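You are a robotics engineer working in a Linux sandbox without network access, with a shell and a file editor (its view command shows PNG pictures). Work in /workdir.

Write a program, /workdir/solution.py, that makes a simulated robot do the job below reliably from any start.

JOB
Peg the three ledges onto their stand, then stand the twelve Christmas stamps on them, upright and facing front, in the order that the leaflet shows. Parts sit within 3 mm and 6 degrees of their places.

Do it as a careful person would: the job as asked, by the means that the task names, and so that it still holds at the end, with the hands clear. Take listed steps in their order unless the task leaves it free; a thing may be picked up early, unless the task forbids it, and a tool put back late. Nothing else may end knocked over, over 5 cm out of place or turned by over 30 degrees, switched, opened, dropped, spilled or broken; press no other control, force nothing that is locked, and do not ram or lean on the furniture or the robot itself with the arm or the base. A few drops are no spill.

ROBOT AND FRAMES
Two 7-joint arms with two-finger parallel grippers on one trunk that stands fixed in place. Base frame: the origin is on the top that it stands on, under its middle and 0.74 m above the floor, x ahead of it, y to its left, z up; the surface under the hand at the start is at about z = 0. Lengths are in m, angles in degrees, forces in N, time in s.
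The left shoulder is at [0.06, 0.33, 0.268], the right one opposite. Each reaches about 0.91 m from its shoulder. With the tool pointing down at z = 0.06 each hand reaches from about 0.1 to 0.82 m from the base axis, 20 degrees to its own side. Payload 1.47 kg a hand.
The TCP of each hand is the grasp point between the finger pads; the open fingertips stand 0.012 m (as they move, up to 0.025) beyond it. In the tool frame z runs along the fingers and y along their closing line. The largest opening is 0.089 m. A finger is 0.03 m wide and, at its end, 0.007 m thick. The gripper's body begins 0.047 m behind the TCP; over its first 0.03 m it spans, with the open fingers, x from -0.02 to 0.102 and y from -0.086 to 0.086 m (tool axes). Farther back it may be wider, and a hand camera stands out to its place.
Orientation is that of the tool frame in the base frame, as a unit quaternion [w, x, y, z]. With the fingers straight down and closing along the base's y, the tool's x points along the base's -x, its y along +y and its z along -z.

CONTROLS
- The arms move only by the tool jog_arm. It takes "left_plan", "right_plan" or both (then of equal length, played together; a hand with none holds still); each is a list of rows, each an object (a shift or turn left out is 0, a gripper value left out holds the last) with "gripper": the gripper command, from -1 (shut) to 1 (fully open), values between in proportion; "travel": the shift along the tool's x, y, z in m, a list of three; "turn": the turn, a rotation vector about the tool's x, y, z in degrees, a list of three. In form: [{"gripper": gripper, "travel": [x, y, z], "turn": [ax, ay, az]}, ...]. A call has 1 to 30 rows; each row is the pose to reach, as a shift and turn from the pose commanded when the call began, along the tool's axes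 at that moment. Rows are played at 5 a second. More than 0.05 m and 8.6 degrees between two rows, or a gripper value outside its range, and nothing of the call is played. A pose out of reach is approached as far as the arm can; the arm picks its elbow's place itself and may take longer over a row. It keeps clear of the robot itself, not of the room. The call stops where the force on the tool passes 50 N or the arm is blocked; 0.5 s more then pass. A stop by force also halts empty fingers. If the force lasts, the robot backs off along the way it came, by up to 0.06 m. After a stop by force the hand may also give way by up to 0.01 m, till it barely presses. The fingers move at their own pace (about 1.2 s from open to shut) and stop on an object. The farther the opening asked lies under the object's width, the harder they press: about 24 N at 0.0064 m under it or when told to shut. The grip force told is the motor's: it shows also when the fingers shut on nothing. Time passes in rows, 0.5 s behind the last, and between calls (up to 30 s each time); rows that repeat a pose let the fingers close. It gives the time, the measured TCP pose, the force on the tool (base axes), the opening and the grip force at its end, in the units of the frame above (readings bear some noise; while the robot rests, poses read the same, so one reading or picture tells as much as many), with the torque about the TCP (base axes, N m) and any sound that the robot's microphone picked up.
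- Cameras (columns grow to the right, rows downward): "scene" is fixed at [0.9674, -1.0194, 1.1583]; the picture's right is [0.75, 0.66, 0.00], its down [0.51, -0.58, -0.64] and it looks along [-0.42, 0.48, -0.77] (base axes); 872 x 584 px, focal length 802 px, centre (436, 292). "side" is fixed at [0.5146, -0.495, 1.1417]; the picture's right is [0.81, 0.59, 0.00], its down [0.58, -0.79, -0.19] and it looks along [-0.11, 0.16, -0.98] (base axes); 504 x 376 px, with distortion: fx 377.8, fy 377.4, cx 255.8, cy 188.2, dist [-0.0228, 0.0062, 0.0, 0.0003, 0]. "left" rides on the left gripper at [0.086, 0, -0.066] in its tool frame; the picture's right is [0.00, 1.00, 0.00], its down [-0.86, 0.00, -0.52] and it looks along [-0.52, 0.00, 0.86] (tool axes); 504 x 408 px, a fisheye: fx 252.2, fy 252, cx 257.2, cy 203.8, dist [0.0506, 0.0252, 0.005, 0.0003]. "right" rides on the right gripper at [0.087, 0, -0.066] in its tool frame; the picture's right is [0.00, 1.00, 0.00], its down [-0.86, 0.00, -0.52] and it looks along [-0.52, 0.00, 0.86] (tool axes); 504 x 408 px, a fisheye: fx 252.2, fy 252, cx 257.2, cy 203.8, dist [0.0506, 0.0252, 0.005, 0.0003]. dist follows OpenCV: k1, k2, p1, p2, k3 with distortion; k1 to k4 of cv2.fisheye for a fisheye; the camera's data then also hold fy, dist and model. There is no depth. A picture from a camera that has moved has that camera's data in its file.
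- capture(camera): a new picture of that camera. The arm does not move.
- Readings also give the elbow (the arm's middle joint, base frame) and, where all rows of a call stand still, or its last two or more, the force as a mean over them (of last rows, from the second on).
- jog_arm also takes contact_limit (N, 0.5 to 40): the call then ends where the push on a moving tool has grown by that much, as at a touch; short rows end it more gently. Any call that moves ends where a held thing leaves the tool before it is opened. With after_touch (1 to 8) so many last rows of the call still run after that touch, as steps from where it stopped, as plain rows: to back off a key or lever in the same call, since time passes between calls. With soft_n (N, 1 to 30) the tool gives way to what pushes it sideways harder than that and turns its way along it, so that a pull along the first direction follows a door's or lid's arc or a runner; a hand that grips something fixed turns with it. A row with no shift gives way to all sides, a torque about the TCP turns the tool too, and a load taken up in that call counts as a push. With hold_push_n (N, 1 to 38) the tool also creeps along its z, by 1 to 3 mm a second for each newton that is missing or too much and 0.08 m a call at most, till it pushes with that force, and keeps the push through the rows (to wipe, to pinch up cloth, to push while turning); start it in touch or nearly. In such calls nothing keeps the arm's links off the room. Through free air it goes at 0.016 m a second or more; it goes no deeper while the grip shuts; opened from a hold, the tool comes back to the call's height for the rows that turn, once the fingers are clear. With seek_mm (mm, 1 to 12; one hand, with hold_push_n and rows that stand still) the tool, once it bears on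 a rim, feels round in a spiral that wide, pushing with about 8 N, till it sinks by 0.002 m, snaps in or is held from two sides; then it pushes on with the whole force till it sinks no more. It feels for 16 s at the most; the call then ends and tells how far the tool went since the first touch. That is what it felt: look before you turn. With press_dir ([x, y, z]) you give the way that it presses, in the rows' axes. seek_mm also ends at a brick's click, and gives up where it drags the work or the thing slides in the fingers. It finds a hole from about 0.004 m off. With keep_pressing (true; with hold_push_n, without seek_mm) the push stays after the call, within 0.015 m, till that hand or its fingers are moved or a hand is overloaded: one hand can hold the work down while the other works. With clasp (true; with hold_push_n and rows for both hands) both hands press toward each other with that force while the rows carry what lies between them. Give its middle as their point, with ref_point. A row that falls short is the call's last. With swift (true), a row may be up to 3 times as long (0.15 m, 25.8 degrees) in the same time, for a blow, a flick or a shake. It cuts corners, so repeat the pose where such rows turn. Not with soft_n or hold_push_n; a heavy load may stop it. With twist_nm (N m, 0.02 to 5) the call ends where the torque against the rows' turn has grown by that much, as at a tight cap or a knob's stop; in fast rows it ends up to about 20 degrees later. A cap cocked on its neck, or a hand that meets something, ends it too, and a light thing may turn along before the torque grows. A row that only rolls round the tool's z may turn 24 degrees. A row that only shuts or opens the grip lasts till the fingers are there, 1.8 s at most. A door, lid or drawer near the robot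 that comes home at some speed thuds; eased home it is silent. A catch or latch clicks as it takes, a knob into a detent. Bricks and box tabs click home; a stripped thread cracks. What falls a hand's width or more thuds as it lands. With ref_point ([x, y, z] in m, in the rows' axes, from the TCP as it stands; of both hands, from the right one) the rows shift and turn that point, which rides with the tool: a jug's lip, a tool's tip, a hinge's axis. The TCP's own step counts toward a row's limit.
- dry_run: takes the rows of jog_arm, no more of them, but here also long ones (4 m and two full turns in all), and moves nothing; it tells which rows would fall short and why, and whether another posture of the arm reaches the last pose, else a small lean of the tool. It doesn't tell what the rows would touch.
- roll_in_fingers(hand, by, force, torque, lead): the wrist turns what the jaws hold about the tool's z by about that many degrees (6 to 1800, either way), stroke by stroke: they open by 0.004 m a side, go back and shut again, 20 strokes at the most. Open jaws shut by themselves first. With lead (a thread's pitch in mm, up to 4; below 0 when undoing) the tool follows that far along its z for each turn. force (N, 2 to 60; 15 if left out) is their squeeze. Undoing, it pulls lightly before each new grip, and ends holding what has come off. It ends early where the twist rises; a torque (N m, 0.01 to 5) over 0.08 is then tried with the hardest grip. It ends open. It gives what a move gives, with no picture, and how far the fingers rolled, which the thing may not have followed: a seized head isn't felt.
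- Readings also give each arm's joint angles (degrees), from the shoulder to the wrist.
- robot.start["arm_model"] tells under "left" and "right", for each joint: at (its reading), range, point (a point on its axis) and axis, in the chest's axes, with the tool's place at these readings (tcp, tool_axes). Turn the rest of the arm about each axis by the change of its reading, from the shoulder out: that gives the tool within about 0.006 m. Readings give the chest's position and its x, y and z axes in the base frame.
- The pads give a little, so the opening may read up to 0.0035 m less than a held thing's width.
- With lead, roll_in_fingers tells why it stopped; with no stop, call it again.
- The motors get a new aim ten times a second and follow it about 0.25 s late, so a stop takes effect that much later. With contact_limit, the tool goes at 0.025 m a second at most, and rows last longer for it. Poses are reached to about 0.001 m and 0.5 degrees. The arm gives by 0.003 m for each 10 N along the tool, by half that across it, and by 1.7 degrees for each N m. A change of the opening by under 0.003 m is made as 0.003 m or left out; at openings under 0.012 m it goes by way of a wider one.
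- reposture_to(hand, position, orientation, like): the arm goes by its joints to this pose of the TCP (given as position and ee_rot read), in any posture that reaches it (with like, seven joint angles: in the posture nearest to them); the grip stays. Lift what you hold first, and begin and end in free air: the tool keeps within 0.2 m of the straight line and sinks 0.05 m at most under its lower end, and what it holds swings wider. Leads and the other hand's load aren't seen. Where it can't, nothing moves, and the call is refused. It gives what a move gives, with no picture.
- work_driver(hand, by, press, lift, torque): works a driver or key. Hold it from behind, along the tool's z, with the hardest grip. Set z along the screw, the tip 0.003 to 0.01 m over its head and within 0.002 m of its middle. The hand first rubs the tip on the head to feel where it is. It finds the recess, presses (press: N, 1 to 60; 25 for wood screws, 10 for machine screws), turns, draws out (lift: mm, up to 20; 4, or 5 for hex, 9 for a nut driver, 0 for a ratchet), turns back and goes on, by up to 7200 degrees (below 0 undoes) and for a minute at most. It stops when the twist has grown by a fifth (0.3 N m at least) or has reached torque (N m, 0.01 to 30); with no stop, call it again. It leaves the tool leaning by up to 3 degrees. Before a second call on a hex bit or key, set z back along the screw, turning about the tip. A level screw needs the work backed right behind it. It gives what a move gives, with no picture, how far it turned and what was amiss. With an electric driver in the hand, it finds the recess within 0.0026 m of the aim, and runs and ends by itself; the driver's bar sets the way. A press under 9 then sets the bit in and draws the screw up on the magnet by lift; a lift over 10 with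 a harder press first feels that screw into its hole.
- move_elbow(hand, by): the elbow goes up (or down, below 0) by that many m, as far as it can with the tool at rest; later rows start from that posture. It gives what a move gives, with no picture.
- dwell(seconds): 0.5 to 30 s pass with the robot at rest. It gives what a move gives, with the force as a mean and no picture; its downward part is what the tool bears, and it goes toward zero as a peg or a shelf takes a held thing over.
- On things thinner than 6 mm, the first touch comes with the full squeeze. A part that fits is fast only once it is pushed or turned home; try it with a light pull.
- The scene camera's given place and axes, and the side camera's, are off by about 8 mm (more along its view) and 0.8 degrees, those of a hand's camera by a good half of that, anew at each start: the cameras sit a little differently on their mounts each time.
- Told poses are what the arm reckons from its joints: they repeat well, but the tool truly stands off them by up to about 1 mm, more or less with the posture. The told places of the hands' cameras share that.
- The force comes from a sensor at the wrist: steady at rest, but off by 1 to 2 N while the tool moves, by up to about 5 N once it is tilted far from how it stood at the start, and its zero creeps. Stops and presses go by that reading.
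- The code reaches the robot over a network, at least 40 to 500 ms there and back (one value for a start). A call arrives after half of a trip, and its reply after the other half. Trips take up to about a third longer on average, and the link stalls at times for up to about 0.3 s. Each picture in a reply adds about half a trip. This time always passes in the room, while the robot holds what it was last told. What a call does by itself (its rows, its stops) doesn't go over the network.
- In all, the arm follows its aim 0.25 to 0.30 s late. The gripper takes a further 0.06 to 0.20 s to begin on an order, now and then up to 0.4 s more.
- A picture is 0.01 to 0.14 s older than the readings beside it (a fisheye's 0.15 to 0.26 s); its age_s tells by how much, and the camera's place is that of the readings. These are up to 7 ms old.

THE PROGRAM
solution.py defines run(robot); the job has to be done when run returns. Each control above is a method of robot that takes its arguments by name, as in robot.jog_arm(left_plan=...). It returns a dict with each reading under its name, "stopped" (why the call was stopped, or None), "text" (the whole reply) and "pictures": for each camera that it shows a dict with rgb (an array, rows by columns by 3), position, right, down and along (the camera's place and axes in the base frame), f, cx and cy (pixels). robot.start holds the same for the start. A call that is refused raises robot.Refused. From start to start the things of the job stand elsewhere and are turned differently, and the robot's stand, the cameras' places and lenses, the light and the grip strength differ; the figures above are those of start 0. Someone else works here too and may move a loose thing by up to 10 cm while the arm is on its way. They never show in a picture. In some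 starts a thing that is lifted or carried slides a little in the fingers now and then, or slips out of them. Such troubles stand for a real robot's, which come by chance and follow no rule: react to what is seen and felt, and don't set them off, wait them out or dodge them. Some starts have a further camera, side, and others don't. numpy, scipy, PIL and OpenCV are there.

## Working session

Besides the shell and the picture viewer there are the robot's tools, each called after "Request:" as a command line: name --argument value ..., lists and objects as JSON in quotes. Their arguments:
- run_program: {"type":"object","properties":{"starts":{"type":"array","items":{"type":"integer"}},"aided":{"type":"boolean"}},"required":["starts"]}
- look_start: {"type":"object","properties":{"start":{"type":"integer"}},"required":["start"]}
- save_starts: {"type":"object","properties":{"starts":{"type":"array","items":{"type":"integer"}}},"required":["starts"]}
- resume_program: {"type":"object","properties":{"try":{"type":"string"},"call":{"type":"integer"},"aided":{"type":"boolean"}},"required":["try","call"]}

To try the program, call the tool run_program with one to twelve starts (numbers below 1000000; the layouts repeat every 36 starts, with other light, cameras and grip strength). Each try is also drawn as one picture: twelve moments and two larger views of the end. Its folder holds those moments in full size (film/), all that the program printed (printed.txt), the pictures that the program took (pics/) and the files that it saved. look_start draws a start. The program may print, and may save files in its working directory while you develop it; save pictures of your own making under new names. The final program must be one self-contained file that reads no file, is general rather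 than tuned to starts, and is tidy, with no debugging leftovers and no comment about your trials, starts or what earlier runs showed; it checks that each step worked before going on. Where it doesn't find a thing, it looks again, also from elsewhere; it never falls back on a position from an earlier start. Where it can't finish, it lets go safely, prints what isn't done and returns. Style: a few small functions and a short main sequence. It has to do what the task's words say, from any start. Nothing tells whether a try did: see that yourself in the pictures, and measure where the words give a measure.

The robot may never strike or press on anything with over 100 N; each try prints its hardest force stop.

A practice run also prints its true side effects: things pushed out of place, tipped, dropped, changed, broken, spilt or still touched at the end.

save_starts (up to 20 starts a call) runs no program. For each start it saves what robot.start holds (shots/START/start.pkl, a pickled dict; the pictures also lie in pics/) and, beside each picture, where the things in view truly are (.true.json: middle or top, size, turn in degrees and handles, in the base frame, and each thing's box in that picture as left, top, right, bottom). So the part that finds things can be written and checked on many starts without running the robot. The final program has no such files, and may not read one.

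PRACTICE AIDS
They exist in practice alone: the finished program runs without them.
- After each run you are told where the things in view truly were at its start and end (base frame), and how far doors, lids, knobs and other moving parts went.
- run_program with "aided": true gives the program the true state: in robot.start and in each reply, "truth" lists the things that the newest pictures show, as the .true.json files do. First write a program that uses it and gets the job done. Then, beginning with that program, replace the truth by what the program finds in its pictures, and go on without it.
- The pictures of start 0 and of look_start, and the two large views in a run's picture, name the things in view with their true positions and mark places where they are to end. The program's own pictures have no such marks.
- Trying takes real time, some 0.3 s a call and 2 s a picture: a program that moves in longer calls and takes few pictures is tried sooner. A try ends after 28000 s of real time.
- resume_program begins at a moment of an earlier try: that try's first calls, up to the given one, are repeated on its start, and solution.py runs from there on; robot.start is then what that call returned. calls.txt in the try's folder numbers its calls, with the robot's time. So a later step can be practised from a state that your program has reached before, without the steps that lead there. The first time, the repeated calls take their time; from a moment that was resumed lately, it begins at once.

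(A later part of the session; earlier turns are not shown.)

```bash
cd /workdir && cat src/p2.py
```

```text
# ---------------------------------------------------------------- pictures

class View:
    """A picture of the fisheye on the hand; `mount` corrects the told pose of the camera."""

    def __init__(self, picture, mount):
        self.rgb = picture["rgb"].astype(np.float32)
        self.focus = np.array([picture["f"], picture["fy"]])
        self.centre = np.array([picture["cx"], picture["cy"]])
        self.lens = np.r_[picture["dist"][::-1], 1]
        self.told = shift(picture["position"])
        self.told[:3, :3] = Rotation.from_matrix(np.transpose([picture[k] for k in ("right", "down", "along")])).as_matrix()
        self.pose = self.told @ mount

    def pixels(self, points):
        local = apply(inv(self.pose), points)
        off = np.hypot(local[..., :1], local[..., 1:2]) + 1e-9
        angle = np.arctan2(off, local[..., 2:])
        return local[..., :2] / off * angle * np.polyval(self.lens, angle ** 2) * self.focus + self.centre

    def rays(self, pixels):
        flat = (pixels - self.centre) / self.focus
        angle = off = np.linalg.norm(flat, axis=-1, keepdims=True) + 1e-9
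        for _ in range(15):
            angle = off / np.polyval(self.lens, angle ** 2)
        return np.concatenate([flat / off * np.sin(angle), np.cos(angle)], -1)

    def on_level(self, pixels, z):
        """The points at that height which these pixels show."""
        eye, ways = self.pose[:3, 3], self.rays(pixels) @ self.pose[:3, :3].T
        return eye + ways * (z - eye[2]) / ways[..., 2:]

    def faces(self, pose):
        """Whether the xy plane of a pose is turned well toward the camera."""
        eye = apply(inv(pose), self.pose[:3, 3])
        return eye[2] > 0.4 * np.linalg.norm(eye)

    def colours(self, points):
        """The colours at a grid of points, and where the open fingers leave them in sight."""
        u, v = np.moveaxis(self.pixels(points).astype(np.float32), -1, 0)
        side = abs(u - self.centre[0])
        seen = (side < 242) & (v > 3) & (v < 390) & ((v < 250) | (side < 75))
        return cv2.remap(self.rgb, u, v, cv2.INTER_LINEAR, borderMode=cv2.BORDER_REPLICATE), seen


def grid(pose, size, cell):
    """Points on the xy plane of a pose: rows run along its x, columns along its y."""
    x, y = (np.arange(-half, half + 1) * cell for half in np.round(np.divide(size, 2 * cell)))
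    return apply(pose, np.stack(np.broadcast_arrays(x[:, None], y, 0.0), -1))


def blurred(values, sigma):
    return cv2.GaussianBlur(values, (0, 0), sigma)


def warmth(colours):
    """High on wood, in any light."""
    return (colours[..., 0] - colours[..., 2]) / (colours[..., 0] + colours[..., 2] + 10)


def pallor(colours):
    """Low on the mat and on wood, high where a clear tray veils the mat."""
    return colours.min(-1) / (colours.max(-1) + 10)


def greenness(colours):
    return (colours[..., 1] - colours[..., 0]) / (colours[..., 1] + colours[..., 0] + 10)


def darkness(colours):
    return -np.log(colours.max(-1) + 8)


def patches(mask, least):
    """The outlines, as (row, column) points, of what is at least that many cells wide in a mask."""
    mask = cv2.morphologyEx(mask.astype(np.uint8), cv2.MORPH_OPEN, np.ones((least, least)))
    return [outline[:, 0, ::-1] for outline in cv2.findContours(mask, cv2.RETR_EXTERNAL, cv2.CHAIN_APPROX_NONE)[0]]


def search(chart_at, pose, reach, cell, turns):
    """The pose that scores best among the shifts and turns of `pose` in its xy plane, and its score."""
    found = []
    for angle in turns:
        frame = pose @ turn(Z, angle)
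        chart = chart_at(frame, 2 * reach, cell)
        best = np.unravel_index(chart.argmax(), chart.shape) - (np.array(chart.shape) - 1) / 2
        found.append((frame @ shift(*best * cell, 0), chart.max()))
    return max(found, key=lambda result: result[1])


def marks_in(views, feature, marks, enough):
    """Charts for `search`: the share of the marks, given as (middle, size), at which `feature` stands out."""
    def relief(view, frame, span, cell, size):
        half = np.round(np.divide(size, 2 * cell)).astype(int)
        rim = half + round(0.01 / cell)
        colours, seen = view.colours(grid(frame, span + 2 * cell * rim, cell))
        values = (feature(colours) - blurred(feature(colours), 0.005 / cell)) * seen
        return cv2.blur(values, 2 * half[::-1] + 1)[rim[0]:-rim[0], rim[1]:-rim[1]]

    return lambda frame, span, cell: np.mean(
        [np.tanh(sum(relief(view, frame @ shift(middle), span, cell, size) for view in views) / enough)
         for middle, size in marks], 0)


def find_mount(views, faces):
    """The correction of the camera's pose with which all views put the stamps' prints at the same places."""
    plane = grid(faces, (0.4, 0.9), 0.001)
    sift, features, pairs = cv2.SIFT_create(contrastThreshold=0.02), [], []
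    for view in views:
        colours, seen = view.colours(plane)
        keys, looks = sift.detectAndCompute(colours.mean(2).astype(np.uint8), seen.astype(np.uint8))
        points = apply(faces, [(key.pt[1] / 1000 - 0.2, key.pt[0] / 1000 - 0.45, 0) for key in keys])
        features.append((view.told, points, view.rays(view.pixels(points)), looks))
    for (told_a, at_a, rays_a, looks_a), (told_b, at_b, rays_b, looks_b) in itertools.combinations(features, 2):
        for best, second in cv2.BFMatcher().knnMatch(looks_a, looks_b, k=2):
            a, b = best.queryIdx, best.trainIdx
            if best.distance < 0.7 * second.distance and np.linalg.norm(at_a[a] - at_b[b]) < 0.02:
                pairs.append(((told_a, told_b), (rays_a[a], rays_b[b])))
    if len(pairs) < 60:
        raise Trouble("the pictures share too few features to set the camera by")
    told, rays = map(np.array, zip(*pairs))

    def gaps(change):
        poses = told @ nudge(change)
        eyes, ways = poses[..., :3, 3], (poses[..., :3, :3] @ rays[..., None])[..., 0]
        hits = eyes + ways * (faces[2, 3] - eyes[..., 2:]) / ways[..., 2:]
        return 1000 * (hits[:, 0] - hits[:, 1]).ravel()

    change = np.zeros(6)
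    for scale in (2, 1, 0.3):
        change = least_squares(gaps, change, loss="cauchy", f_scale=scale).x
    return nudge(change)


# ---------------------------------------------------------------- finding things

FLAT, HELD, LOOSE = (0, 1, 5), (0, 1, 2, 4), range(6)  # how a stamp can move: lying, in the fingers, astray
ALL_ROUND = range(0, 360, 15)
SPOT = (0.006, 0.006)
HOLES = [((0, y, LEDGE_FLOOR), SPOT) for y in (-PEG_Y, PEG_Y)]


def pegs(pegged):
    """The marks of the pegs in the rows that are known to be bare (False) or to bear a ledge (True)."""
    return [((STEPS[row][0], y, STEPS[row][1] + (PEG_TIP if state else 0.0075)), SPOT)
            for row, state in pegged.items() for y in (-PEG_Y, PEG_Y)]


def find_stand(views, guess, pegged):
    """The stand's pose from its wooden pegs, or None."""
    chart_at = marks_in(views, warmth, pegs(pegged), 0.05 * len(views))
    for reach, turns in ((0.006, range(-1, 2)), (0.15, range(-15, 16))):
        pose, _ = search(chart_at, guess, reach, 0.0015, turns)
        pose, score = search(chart_at, pose, 0.003, 0.0003, np.arange(-1, 1.1, 0.1))
        if score > 0.6:
            return pose
    return None


def find_tray(views, guess):
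    """The pose of a clear tray, which is pale up to its rim; or None."""
    inside, outside = (marks_in(views, pallor, [((*np.add(middle, np.sign(middle) * offset), 0.033), np.multiply(size, 0.8))
                                                for middle, size in TRAY_WALLS], 0.05) for offset in (-0.0015, 0.0045))
    pose, score = search(lambda *where: inside(*where) - outside(*where), guess, 0.1, 0.0015, range(-12, 13))
    return pose if score > 0.8 else None


def find_ledges(view, middle):
    """The poses (of the underside, y along it) of loose ledges, from their holes, whose gap also tells the height."""
    level, eye, ledges = raised(middle, MAT + LEDGE_FLOOR), view.pose[:3, 3], []
    chart = marks_in([view], darkness, [((0, 0, 0), SPOT)], 1)(level, 0.7, 0.001)
    holes = [apply(level, [*outline.mean(0) / 1000 - 0.35, 0]) for outline in patches(chart > 0.25, 2)]
    for right, left in itertools.combinations(sorted(holes, key=lambda hole: hole[1]), 2):
        x, y, z = eye + ((left + right) / 2 - eye) * 2 * PEG_Y / np.linalg.norm(left - right) - Z * LEDGE_FLOOR
        if MAT - 0.005 < z < 0.15:
            pose = shift(x, y, z if z > MAT + 0.005 else MAT) @ turn(Z, np.degrees(np.arctan2(*(left - right)[:2] * [-1, 1])))
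            between = blurred(view.colours(grid(raised(pose, LEDGE_FLOOR), (0.02, 0.28), 0.001))[0], 2)
            if np.ptp(greenness(between)) < 0.12 and np.ptp(darkness(between)) < 1.2:
                ledges.append(search(marks_in([view], darkness, HOLES, 1), pose, 0.002, 0.0003, np.arange(-0.5, 0.6, 0.1))[0])
    return ledges


def shows_tip(view, peg):
    """Whether the tip of a peg shows in the hole of a dark ledge."""
    red = view.colours(grid(peg, (0.024, 0.024), 0.001))[0][..., 0]
    off = np.hypot(*np.mgrid[-12:13, -12:13])
    return np.percentile(red[(off > 9) & (off < 12)], 90) < 0.65 * np.median(red[off < 3])


def find_leaflet(view):
    """The pose of the middle one of the three bars on the leaflet (x down the sheet), or None."""
    guess = view.pose @ turn(X, 15) @ shift(0, 0, 0.27) @ turn(Z, -90) @ turn(X, 180)
    points = grid(np.eye(4), (0.45, 0.8), 0.001)
    colours, seen = view.colours(apply(guess, points))
    grey, ends = colours.max(2), []
    for outline in patches(seen & (grey < 0.55 * cv2.morphologyEx(grey, cv2.MORPH_CLOSE, np.ones((25, 25)))), 4):
        sides = cv2.minAreaRect(outline)[1]
        if max(sides) > 150 and min(sides) < 22:
            rows, columns = outline.T
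            line = np.polyfit(columns, rows, 1)
            ends.append([(np.polyval(line, column), column, 0) for column in (columns.min() - 0.5, columns.max() + 0.5)])
    if len(ends) != 3:
        return None
    pixels = view.pixels(apply(guess, points[0, 0] + np.reshape(sorted(ends), (6, 3)) / 1000))
    drawn = [(x * BAR_PITCH, y * BAR_LENGTH / 2, 0) for x in (-1, 0, 1) for y in (-1, 1)]
    fit = least_squares(lambda change: (view.pixels(apply(guess @ nudge(change), drawn)) - pixels).ravel(), np.zeros(6))
    return guess @ nudge(fit.x) if abs(fit.fun).max() < 2 else None


def read_leaflet(view, sheet):
    """The stamps that are drawn on the bars, row by row from the top left."""
    stamps = []
    for row in range(3):
        points = grid(shift((row - 1) * BAR_PITCH - 0.043, 0, 0), (0.078, BAR_LENGTH), 0.0005)
        tan = blurred(warmth(view.colours(apply(sheet, points))[0]), 1)
        corners = [(points[tuple(outline.min(0))], points[tuple(outline.max(0))])
                   for outline in patches(tan > np.percentile(tan, 20) + 0.07, 7)]
        tiles = sorted((c for c in corners if min((c[1] - c[0])[:2]) > 0.03), key=lambda c: c[0][1])
        for column, (low, high) in enumerate(tiles):
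            drawn = sheet @ shift((low + high) / 2) @ np.diag([DRAWN_SCALE] * 3 + [1])
            stamps.append(Stamp(row, column, (high - low)[:2] / DRAWN_SCALE, (view, drawn)))
    return stamps


def shades(view, pose, size, cell):
    """What stays of a print under other light: the fine changes of its brightness and its hues."""
    colours = view.colours(grid(pose, size, cell))[0]
    red, green, blue = np.moveaxis(blurred(np.log(colours + 0.3 * colours.mean() + 1), 1), -1, 0)
    values = np.dstack([(red + green + blue) / 3, (red - green) / 2, (green - blue) / 2])
    return values - blurred(values, 3)


class Stamp:
    """Its pose is that of its face: x down the picture, y to the picture's right, z out of it."""

    def __init__(self, row, column, size, sample):
        self.row, self.column, self.size = row, column, size
        self.sample = sample  # a view, and the pose at which it shows the print
        self.pose, self.stands = None, False

    def __str__(self):
        return f"stamp {self.column + 1} of row {self.row + 1}"

    def box(self):
        return self.pose @ shift(0, 0, -THICKNESS / 2), (*self.size, THICKNESS)

    def place(self, stand):
        x, z = STEPS[self.row]
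        foot = stand @ shift(x, (self.column - 1.5) * SPACING, z + LEDGE_FLOOR)
        return foot @ shift(THICKNESS / 2, 0, self.size[0] / 2) @ turn(Y, 90)

    def wood(self):
        """The warmth of the wood around its print."""
        view, pose = self.sample
        return np.median(warmth(view.colours(grid(pose, self.size - 0.005, 0.001))[0][:, [0, -1]]))

    def scan(self, view, guess, reach, turns):
        """The rough pose in the plane of `guess` at which a view is most like its print, and the score."""
        def chart_at(frame, span, cell):
            return cv2.matchTemplate(shades(view, frame, self.size - 0.008 + span, cell), sample, cv2.TM_CCOEFF_NORMED)

        sample = shades(*self.sample, self.size - 0.008, 0.0015)
        return search(chart_at, guess, reach, 0.0015, turns)

    def align(self, views, pose, free, cell=0.001):
        """Fits the pose to views in the `free` ones of its six freedoms; also gives the likeness (up to 1)."""
        def look(views, pose):
            prints = np.array([shades(view, pose, self.size - 0.008, cell) for view in views])
            prints = (prints - prints.mean((1, 2), keepdims=True)).reshape(len(views), -1)
            return (prints / (np.linalg.norm(prints, axis=1, keepdims=True) + 1e-9)).ravel()

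        steps, sample = np.eye(6)[list(free)] * 600 * cell, look(self.sample[:1] * len(views), self.sample[1])
        for _ in range(30):
            slopes = np.transpose([look(views, pose @ nudge(step)) - look(views, pose @ nudge(-step)) for step in steps]) / 2
            change = np.linalg.lstsq(slopes, sample - look(views, pose), rcond=None)[0] @ steps
            pose = pose @ nudge(change.clip(-3, 3))
            if abs(change).max() < 0.03:
                break
        return pose, look(views, pose) @ sample / len(views)

    def seek(self, view, guess, reach, turns, free):
        """The pose of its face in a view, in or near the plane of `guess`; or None."""
        pose, likeness = self.align([view], self.scan(view, guess, reach, turns)[0], free)
        return pose if likeness > 0.75 else None

    def spot(self, views, point):
        """Its likeliest pose near a point, whichever way it faces, and the likeness."""
        fits = []
        for view in views:
            toward = shift(point)
            toward[:3, :3] = Rotation.align_vectors(view.pose[:3, 3] - point, Z)[0].as_matrix()
            scans = [self.scan(view, toward @ turn(Z, angle) @ turn(Y, lean), 0.03, ALL_ROUND)
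                     for lean, step in ((0, 360), (35, 60), (55, 30)) for angle in range(0, 360, step)]
            for pose, _ in sorted(scans, key=lambda scan: scan[1])[-6:]:
                pose = self.align([view], pose, LOOSE)[0]
                fits.append(self.align([other for other in views if other is view or other.faces(pose)], pose, LOOSE))
        return max(fits, key=lambda fit: fit[1])


def find_lumps(view, least, stamps):
    """The outlines, in pixels, of stamp-sized things of at least that warmth, other than these stamps."""
    mask = (blurred(warmth(view.rgb), 1.5) > least).astype(np.uint8)
    for pose, size in (stamp.box() for stamp in stamps if stamp.pose is not None):
        corners = view.pixels(apply(pose, box_points(-np.divide(size, 1.8), np.divide(size, 1.8), 2)))
        cv2.fillConvexPoly(mask, cv2.convexHull(corners.astype(np.int32)), 0)
    return [outline[:, ::-1] for outline in patches(mask, 9) if 20 < np.ptp(outline, axis=0).max() < 130]


def find_back(view, stamp, level):
    """The pose of a stamp that lies with its red rubber up at about that pose, or None."""
    red = blurred(warmth(view.colours(grid(level, (0.12, 0.12), 0.001))[0]), 1) > stamp.wood() + 0.1
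    for outline in patches(red, 3):
        middle, sides, angle = cv2.minAreaRect(outline)
        if min(sides) > 15 and max(sides) > 30 and cv2.contourArea(outline) > 0.8 * np.prod(sides):
            crosswise = (sides[0] > sides[1]) != (stamp.size[0] > stamp.size[1])
            return level @ shift(*np.divide(middle, 1000) - 0.06, -THICKNESS) @ turn(Z, angle + 90 * crosswise) @ turn(X, 180)
    return None
```

```bash
cd /workdir && cat src/p3.py
```

```text
# ---------------------------------------------------------------- the bench

# Hand poses to look from, in the frame of the stand (x to its front) as it was first seen.
FRONT, MIDDLE = tool(0.12, 0, 0.24, 0, -36), tool(0.2, 0, 0.2)
ACROSS = {-1: tool(0.05, -0.08, 0.18, -90, 30), 1: tool(0.06, 0.09, 0.18, 90, 25)}
OVER = {-1: [tool(0.16, -0.26, 0.16, -60, 15), tool(0.18, -0.26, 0.16, 50, 10), tool(0.14, -0.28, 0.16, 0, 15)],
        0: [MIDDLE, raised(MIDDLE, 0.08), shift(0.06, 0, 0.05) @ MIDDLE],
        1: [tool(0.22, 0.28, 0.16, -40, -15), tool(0.14, 0.28, 0.16, 0, 15)]}  # the two trays and the mat between
AT_LEAFLET = [tool(-0.1, -0.33, 0.27, 20, -48), tool(-0.08, -0.36, 0.28, 10, -42), tool(-0.06, -0.28, 0.28, 25, -48)]


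class Bench:
    """The right arm, and what it knows of the things on the table."""

    def __init__(self, robot):
        self.robot, self.arm = robot, Arm(robot, "right")
        self.mount = np.eye(4)
        self.table = self.stand = shift(0.29, -0.275, 0)  # where the search for the stand begins
        self.pegged = dict.fromkeys(range(3), False)
        self.leaflet, self.trays, self.ledges, self.stamps = None, {}, [], []
        self.tare, self.trail = 0, []  # the empty hand's load, and its way since it took hold of something

    def boxes(self, but=None):
        boxes = [(self.stand @ shift((x - 0.054) / 2, 0, 0), (x + 0.106, 0.328, 2 * z + 0.03)) for x, z in STEPS]
        boxes += [(tray @ shift(*middle, 0), (*size, 0.066)) for tray in self.trays.values() for middle, size in TRAY_WALLS]
        boxes += [(raised(ledge, LEDGE[2] / 2), LEDGE) for ledge in self.ledges if ledge is not but]
        boxes += [stamp.box() for stamp in self.stamps if stamp.pose is not None and stamp is not but]
        return boxes + ([] if self.leaflet is None else [(self.leaflet @ shift(-0.03, -0.055, 0), (0.3, 0.42, 0.01))])

    def room(self, hand, opening, width=None, but=None):
        """How far a hand at that pose, as it shuts to `width`, is from the mat and all but one of the things."""
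        points = apply(hand, hand_points(opening, width or opening))
        return min(clearance(points, self.boxes(but)), points[:, 2].min() - MAT)

    def travel(self, pose):
        """Swings to a pose in free air, by way of a point before the stand if the direct way is not clear."""
        arm = self.arm
        ends = min(self.room(arm.pose, arm.opening), max(self.room(pose, arm.opening), 0.002))
        for least, via in itertools.product((0.025, 0.01), ([], *([self.table @ tool(0.2, y, 0.22)] for y in (0, -0.2, 0.2)))):
            route = [(stop, arm.posture(stop)) for stop in (*via, pose)]
            if all(joints is not None for _, joints in route):
                legs = itertools.pairwise([arm.joints, *(joints for _, joints in route)])
                way = [arm.forward(joints) for leg in legs for joints in np.linspace(*leg, 12)]
                if min(self.room(hand, arm.opening) for hand in way) > min(least, ends - 0.002):
                    with contextlib.suppress(self.robot.Refused):
                        return [arm.swing(*stop) for stop in route]
        raise Trouble("the hand has no clear way")

    def look(self, place=None):
        """A picture from where the hand is, or with open fingers from another place."""
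        if place is not None:
            self.travel(place)
            self.arm.go(self.arm.aim, FULL_OPENING, rest=2)
        return View(self.robot.capture(camera="right")["pictures"]["right"], self.mount)

    def take(self, hand, width):
        """Goes down to a pose and shuts the fingers on something of that width."""
        self.tare = self.arm.load
        if not self.arm.feel(hand, 4, 0.003):
            raise Trouble("the fingers met something on their way down")
        self.arm.grip(0)
        if abs(self.arm.opening - width) > 0.003:
            raise Trouble("the fingers did not get the right hold")
        self.trail = [self.arm.aim]

    def carry(self, pose, **options):
        self.arm.go(pose, **options)
        if self.arm.opening < 0.015:
            raise Trouble("it slipped out of the fingers")
        if not near(self.arm.pose, pose, 0.006):
            raise Trouble("it met something on its way")
        self.trail.append(pose)

    def lift(self, height):
        self.carry(raised(self.arm.aim, height), step=0.015)
        if self.arm.load > self.tare + 2.5:
            raise Trouble("something else hangs on it")

    def set_in(self, pose, rim, tries, limit):
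        """Lowers what is held past a rim of that height till it bears; `tries` are shifts aside, each with its slack."""
        arm = self.arm
        for aside, slack in tries:
            aim = shift(*aside, 0) @ pose
            arm.go(raised(aim, rim + 0.005), step=0.01)
            if arm.feel(raised(aim, -0.007), limit, 0.007 + slack):
                if arm.pose[2, 3] < aim[2, 3] - 0.005:
                    raise Trouble("there is nothing under it")
                return
            arm.go(raised(arm.aim, 0.004))
        raise Trouble("it does not go down into its place")

    def let_go(self, away, margin=0.01):
        """Opens the fingers a little and draws them back."""
        self.trail = []
        self.arm.grip(self.arm.opening + margin)
        self.arm.go(shift(away) @ self.arm.aim, step=0.015, rest=3)

    def back_off(self):
        """Puts back what the hand holds where it took it, and lifts the hand clear."""
        arm = self.arm
        with contextlib.suppress(Trouble):
            arm.go(arm.aim, rest=4)
            if self.trail and arm.opening > 0.015:
                for pose in self.trail[:0:-1]:
                    arm.go(pose)
                arm.feel(self.trail[0], 4, 0.003)
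        self.let_go(Z * 0.06)


# ---------------------------------------------------------------- looking round

def first(results, trouble):
    """The first result that is not None."""
    for result in results:
        if result is not None:
            return result
    raise Trouble(trouble)


def glance_at_stand(bench):
    """The stand's rough pose, and the picture from its front that shows it."""
    for offset in ((0, 0, 0), (0, 0, 0.06), (0, 0.12, 0.06), (0, -0.12, 0.06)):
        view = bench.look(bench.stand @ shift(offset) @ FRONT)
        stand = find_stand([view], bench.stand, bench.pegged)
        if stand is not None:
            return stand, view
    raise Trouble("the stand was not found")


def measure_stand(bench):
    """Notes the stand's exact pose from a close look at each of its ends, and gives these pictures."""
    for _ in range(3):
        views = {side: bench.look(bench.stand @ ACROSS[side]) for side in (1, -1)}
        stand = find_stand(views.values(), bench.stand, bench.pegged)
        if stand is not None and near(stand, bench.stand, 0.02):
            bench.stand = stand
            return views
        bench.stand = glance_at_stand(bench)[0]
    raise Trouble("the stand's pegs were not found")


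def read_order(bench, place):
    view = bench.look(bench.table @ place)
    bench.leaflet = find_leaflet(view)
    stamps = [] if bench.leaflet is None else read_leaflet(view, bench.leaflet)
    return stamps if [stamp.row for stamp in stamps] == [0] * 4 + [1] * 4 + [2] * 4 else None


def survey(bench):
    """Finds the stand, sets the camera by a round of pictures, and reads the leaflet."""
    bench.table = bench.stand = glance_at_stand(bench)[0]
    views = {side: [bench.look(bench.table @ place) for place in (ACROSS[side], *OVER[side])] for side in (1, -1)}
    bench.mount = find_mount(views[1] + views[-1], bench.table @ shift(0.12, 0, TRAY_FLOOR + THICKNESS))
    bench.stamps = first((read_order(bench, place) for place in AT_LEAFLET), "the leaflet could not be read")
    for side, (_, *over) in views.items():
        for view in over:
            view.pose = view.told @ bench.mount
        note_area(bench, side, over)
    measure_stand(bench)


def on_floor(bench, pose):
    """The pose of a stamp that lies face up there, in a tray or on the mat."""
    in_tray = any(all(abs((inv(tray) @ pose)[:2, 3]) < (0.14, 0.095)) for tray in bench.trays.values())
    return shift(*pose[:2, 3], (TRAY_FLOOR if in_tray else MAT) + THICKNESS) @ turn(Z, heading_of(pose))


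def note_area(bench, side, views):
    """Notes the tray on that side of the table (none in the middle), and the stamps that lie face up there."""
    middle = bench.table @ shift(0.12, side * 0.3, 0)
    tray = find_tray(views, middle) if side else None
    if tray is not None:
        bench.trays[side] = tray
    for view, stamp in itertools.product(views, bench.stamps):
        pose = None if stamp.stands else stamp.seek(view, on_floor(bench, middle), 0.2, ALL_ROUND, FLAT)
        if pose is not None:
            stamp.pose = stamp.align([view], on_floor(bench, pose), FLAT)[0]


def examine(bench, stamp, point):
    """The stamp's pose from close looks at a point from several sides, or None."""
    views = []
    for heading in (0, 70, -70, 140, -140):
        place = tool(*point, heading, -10) @ shift(0.013, 0, -0.097)
        if bench.room(place, FULL_OPENING) > 0.01 and bench.arm.reaches(place):
            views.append(bench.look(place))
            pose, likeness = stamp.spot(views, point) if len(views) > 1 else (None, 0)
            if likeness > 0.95:
                break
    if len(views) < 2:
        return None
    if likeness < 0.85:
        pose = find_back(views[0], stamp, on_floor(bench, shift(point)))
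    elif near(pose, on_floor(bench, pose), 0.005, 10):
        pose = stamp.align(views, on_floor(bench, pose), FLAT)[0]
    return pose


def strays(bench, stamp, views):
    """The places on the mat or the stand, front ones first, of wooden things other than the known stamps."""
    points = []
    for view in views:
        for outline in find_lumps(view, stamp.wood() - 0.05, bench.stamps):
            ray = view.on_level((outline.min(0) + outline.max(0)) / 2, np.arange(0.19, 0.02, -0.004)[:, None])
            point = next((point for point in ray if clearance([point], bench.boxes()[:3]) < 0.01), ray[-1])
            x, y, _ = apply(inv(bench.table), point)
            if -0.08 < x < 0.3 and abs(y) < 0.42 and all(np.linalg.norm(point - other) > 0.03 for other in points):
                points.append(point)
    return sorted(points, key=lambda point: -point[0])


def hunt(bench, stamp):
    """Looks over the table till the stamp is found, however it lies."""
    views = []
    for side in sorted(OVER, key=lambda side: abs((inv(bench.table) @ bench.arm.pose)[1, 3] - side * 0.3)):
        views += [bench.look(bench.table @ place) for place in OVER[side]]
        note_area(bench, side, views[-len(OVER[side]):])
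        if stamp.pose is not None:
            stamp.pose = examine(bench, stamp, stamp.box()[0][:3, 3])
        if stamp.pose is not None:
            return
    stamp.pose = first((examine(bench, stamp, point) for point in strays(bench, stamp, views)), "it was not found")


# ---------------------------------------------------------------- the ledges

LEDGE_GRASP = pinch(LEDGE[0], 0, -0.01, 0.011, -90, 40)
PEG_TRIES = [(aside, 0.003) for aside in ((0, 0), (-0.0015, 0), (0.0015, 0), (0, -0.0015), (0, 0.0015))]


def draw_forward(bench, ledge):
    """Draws a ledge away from what is behind it, with the shut fingers behind its front lip."""
    arm, hand = bench.arm, ledge @ pinch(0, 0, 0, LEDGE_FLOOR, -90)
    bench.travel(raised(hand, 0.07))
    arm.go(raised(hand, 0.008), 0, rest=5)
    arm.feel(raised(hand, -0.005), 3, 0.01)
    arm.go(raised(arm.aim, 0.001))
    arm.feel(shift(ledge[:3, 0] * 0.025) @ arm.aim, 6, 0.003)
    arm.go(raised(arm.aim, 0.07))


def choose_ledge(bench):
    """The ledge nearest to the stand that has room for the fingers, and the opening for it."""
    for _ in range(3):
        bench.ledges = first((find_ledges(bench.look(bench.table @ place), bench.table @ shift(0.2, 0, 0)) or None
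                              for place in OVER[0]), "no ledge was found")
        bench.ledges.sort(key=lambda ledge: ledge[0, 3])
        for opening, ledge in itertools.product(LEDGE[0] + np.array([0.014, 0.007]), bench.ledges):
            if bench.room(ledge @ LEDGE_GRASP, opening, LEDGE[0], ledge) > 0.001:
                return ledge, opening
        if (inv(bench.table) @ bench.ledges[-1])[0, 3] < 0.27:
            draw_forward(bench, bench.ledges[-1])
    raise Trouble("the fingers have no room at any ledge")


def pick_ledge(bench):
    arm, (ledge, opening) = bench.arm, choose_ledge(bench)
    hand = ledge @ LEDGE_GRASP
    bench.travel(raised(hand, 0.1))
    arm.go(raised(hand, 0.025), opening, rest=4)
    if not shows(bench.look(), darkness, HOLES[0], 1, ledge, 0.003):
        raise Trouble("the ledge has moved")
    bench.take(hand, LEDGE[0])
    if not shows(bench.look(), darkness, HOLES[0], 1, ledge, 0.003):
        raise Trouble("the ledge has moved")


def shows(view, feature, mark, enough, pose, reach):
    """Whether a mark of the thing at that pose is within reach of its place."""
    found, score = search(marks_in([view], feature, [mark], enough), pose, 2 * reach, 0.0004, [0])
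    return score > 0.25 and near(found, pose, reach)


def peg_ledge(bench, row):
    arm, (x, z) = bench.arm, STEPS[row]
    pick_ledge(bench)
    seat = bench.stand @ shift(x, 0, z) @ LEDGE_GRASP
    bench.lift(0.02)
    bench.carry(raised(arm.aim, seat[2, 3] + 0.03 - arm.aim[2, 3]))
    bench.carry(shift(0.036, 0, 0.03) @ seat, rest=3)
    view = bench.look()
    if not shows(view, darkness, HOLES[0], 1, arm.pose @ inv(LEDGE_GRASP), 0.008):
        raise Trouble("the ledge has slid in the fingers")
    if not shows(view, warmth, pegs({row: False})[0], 0.1, bench.stand, 0.007):
        raise Trouble("the stand has moved")
    bench.carry(raised(seat, 0.023), step=0.015)
    bench.set_in(seat, PEG_TIP + 0.003, PEG_TRIES, 5)
    bench.let_go(Z * 0.05)
    arm.go(shift(0.1 - x, 0, 0) @ arm.aim)


def ledge_is_on(bench, row):
    bench.pegged.pop(row, None)
    views, (x, z) = measure_stand(bench), STEPS[row]
    bench.pegged[row] = all(shows_tip(view, bench.stand @ shift(x, side * PEG_Y, z + PEG_TIP)) for side, view in views.items())
    return bench.pegged[row]


# ---------------------------------------------------------------- the stamps

LIP_TRIES = [((x, 0), slack) for slack in (0.001, 0.002) for x in (0, -0.002, 0.002)]
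# Ways to move a stamp: the fingers' tilt from its face, and how far from lying flat it is set down.
MOVES = [(0, 0), (20, 0), (-20, 0), (45, 0), (70, 25), (90, 35), (110, 90), (135, 90), (155, 100)]


def standing_grasp(stamp):
    """The hold by the sides, from the front and above, with which a stamp is stood on its ledge."""
    height, width = stamp.size
    return pinch(width, height / 2 - 0.0196, 0, -0.0115, 0, 45)


def above(hand, height):
    """A pose over a grasp, in the plane between the fingers."""
    return shift((Z - hand[:3, 1] * hand[2, 1]) * height) @ hand


def can_take(bench, stamp, hand, opening, width):
    way = [above(hand, height) for height in (0, 0.02, 0.045, 0.07)]
    return (abs(hand[2, 1]) < 0.45 and all(bench.room(pose, opening, width, stamp) > 0.001 for pose in way)
            and bench.arm.reaches(way[0], way[-1]))


def confirm(stamp, view):
    pose = stamp.seek(view, stamp.pose, 0.005, [0], FLAT)
    if pose is None or not near(pose, stamp.pose, 0.006, 6):
        raise Trouble("it has moved")
    stamp.pose = pose


def pick_stamp(bench, stamp, grasp, width, opening):
    """Takes hold of a stamp, after a last look at its print if the hand comes from that side."""
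    bench.travel(above(stamp.pose @ grasp, 0.07))
    bench.arm.go(above(stamp.pose @ grasp, 0.03), opening, rest=4)
    if grasp[2, 2] < -0.5:
        confirm(stamp, bench.look())
    bench.arm.go(above(stamp.pose @ grasp, 0.025))
    bench.take(stamp.pose @ grasp, width)


def free_spot(bench, stamp, grasp, lean):
    """The hand pose at which this grasp sets the stamp down on the mat with room to take it again, or None."""
    corners = box_points((*-stamp.size / 2, -THICKNESS), (*stamp.size / 2, 0), 2)
    for y, heading in itertools.product((0, -0.08, 0.08), (0, 45, -45, 90, -90)):
        flat = on_floor(bench, bench.table @ shift(0.2, y, 0) @ turn(Z, heading - heading_of(grasp @ turn(X, 180))))
        pose = flat @ turn(grasp[:3, 1], -lean)
        hand = raised(pose @ grasp, MAT - apply(pose, corners)[:, 2].min())
        if can_take(bench, stamp, hand, 0.075, 0.04) and (lean >= 90 or is_ready(bench, stamp, flat, 0.075)):
            return hand
    return None


def plan_move(bench, stamp):
    """A grasp that has room at the stamp, its width and opening, and the hand pose to set the stamp down at."""
    for (tilt, lean), margin, quarter in itertools.product(MOVES, (0.016, 0.006), range(4)):
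        width = stamp.size[1 - quarter % 2]
        grasp = pinch(width, 0, 0, -THICKNESS / 2, 90 * quarter, tilt) @ shift(0, 0, -0.0035)
        if can_take(bench, stamp, stamp.pose @ grasp, width + margin, width):
            hand = free_spot(bench, stamp, grasp, lean)
            if hand is not None:
                return grasp, width, width + margin, hand
    raise Trouble("the fingers have no room at it")


def bring_out(bench, stamp):
    """Moves a stamp that the standing grasp cannot take to the free mat, and turns its face upward."""
    grasp, width, opening, hand = plan_move(bench, stamp)
    pick_stamp(bench, stamp, grasp, width, opening)
    stamp.pose, pose = None, hand @ inv(grasp)
    bench.lift(0.07)
    bench.travel(raised(hand, 0.07))
    bench.trail = [hand]
    bench.carry(raised(hand, 0.012))
    bench.arm.feel(raised(hand, -0.004), 2, 0.008)
    bench.let_go(Z * 0.06)
    stamp.pose = pose if pose[2, 2] < 0.5 else examine(bench, stamp, apply(pose, -Z * THICKNESS / 2))


def is_ready(bench, stamp, pose, opening):
    """Whether the standing grasp can take the stamp at that pose."""
    return (near(pose, on_floor(bench, pose), 0.001, 1) and abs(heading_of(pose)) < 100
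            and can_take(bench, stamp, pose @ standing_grasp(stamp), opening, stamp.size[1]))


def make_ready(bench, stamp):
    """Finds the stamp and moves it till the standing grasp can take it; gives the opening for that."""
    for _ in range(5):
        if stamp.pose is None:
            hunt(bench, stamp)
        for opening in stamp.size[1] + np.array([0.016, 0.008]):
            if is_ready(bench, stamp, stamp.pose, opening):
                return opening
        bring_out(bench, stamp)
    raise Trouble("it does not come to lie flat and free")


def stand_stamp(bench, stamp):
    arm, place, opening = bench.arm, stamp.place(bench.stand), make_ready(bench, stamp)
    pick_stamp(bench, stamp, standing_grasp(stamp), stamp.size[1], opening)
    view = bench.look()
    confirm(stamp, view)
    held, grasp = Stamp(stamp.row, stamp.column, stamp.size, (view, stamp.pose)), inv(stamp.pose) @ arm.pose
    bench.lift(0.05)
    bench.carry(tool(*arm.aim[:3, 3], heading_of(stamp.pose), 15))
    for y in (np.clip((inv(bench.stand) @ arm.aim)[1, 3], -0.17, 0.17), (inv(bench.stand) @ place)[1, 3]):
        bench.carry(bench.stand @ tool(0.16, y, 0.085, 0, 15))
    for offset, guard in (((-0.03, 0, 0.06), {}), ((-0.014, 0, 0), {"contact_limit": 6})):
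        bench.carry(place @ shift(offset) @ grasp, rest=2, **guard)
        view = bench.look()
        pose = held.seek(view, arm.pose @ inv(grasp), 0.008, [0], HELD)
        if pose is None or not near(arm.pose, pose @ standing_grasp(stamp), 0.015, 12):
            raise Trouble("it has slid in the fingers")
        grasp = inv(held.align([view], pose, HELD, 0.0004)[0]) @ arm.pose
    bench.set_in(place @ grasp, LEDGE[2] - LEDGE_FLOOR, LIP_TRIES, 2)
    bench.let_go(arm.aim[:3, 2] * -0.05)
    arm.go(arm.aim @ shift(0, 0, -0.05))


def stamp_is_on(bench, stamp):
    stand, view = glance_at_stand(bench)
    if not near(stand, bench.stand, 0.006, 2):
        bench.stand = stand
        measure_stand(bench)
    for other in bench.stamps:
        if other.stands or other is stamp:
            place = other.place(bench.stand)
            pose = other.seek(view, place, 0.006, [0], (1, 2))
            other.stands = pose is not None and near(pose, place, 0.008)
            other.pose = place if other.stands else None
    return stamp.stands


# ---------------------------------------------------------------- the job

def persist(bench, step, is_done, thing, attempts):
    """Tries a step till its check holds; after trouble, the hand is first made safe."""
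    for _ in range(attempts):
        try:
            step(bench, thing)
        except (Trouble, bench.robot.Refused) as trouble:
            print(f"{step.__name__} {thing}: {trouble}")
            bench.back_off()
        if is_done(bench, thing):
            return True
    return False


def run(robot):
    bench, left = Bench(robot), Arm(robot, "left")
    try:
        left.go(shift(0.36, 0.5, 0.34) @ turn(Z, 45) @ shift(-left.aim[:3, 3]) @ left.aim, step=0.04)
        survey(bench)
        for row in (2, 1, 0):
            if not persist(bench, peg_ledge, ledge_is_on, row, 5):
                raise Trouble(f"ledge {row + 1} is not on its pegs")
        bench.ledges = []
        for stamp in bench.stamps * 2:
            if not stamp.stands:
                persist(bench, stand_stamp, stamp_is_on, stamp, 2)
    except (Trouble, robot.Refused) as trouble:
        print(f"Stopped: {trouble}")
    for stamp in bench.stamps:
        if not stamp.stands:
            print(f"Not done: {stamp}")
```

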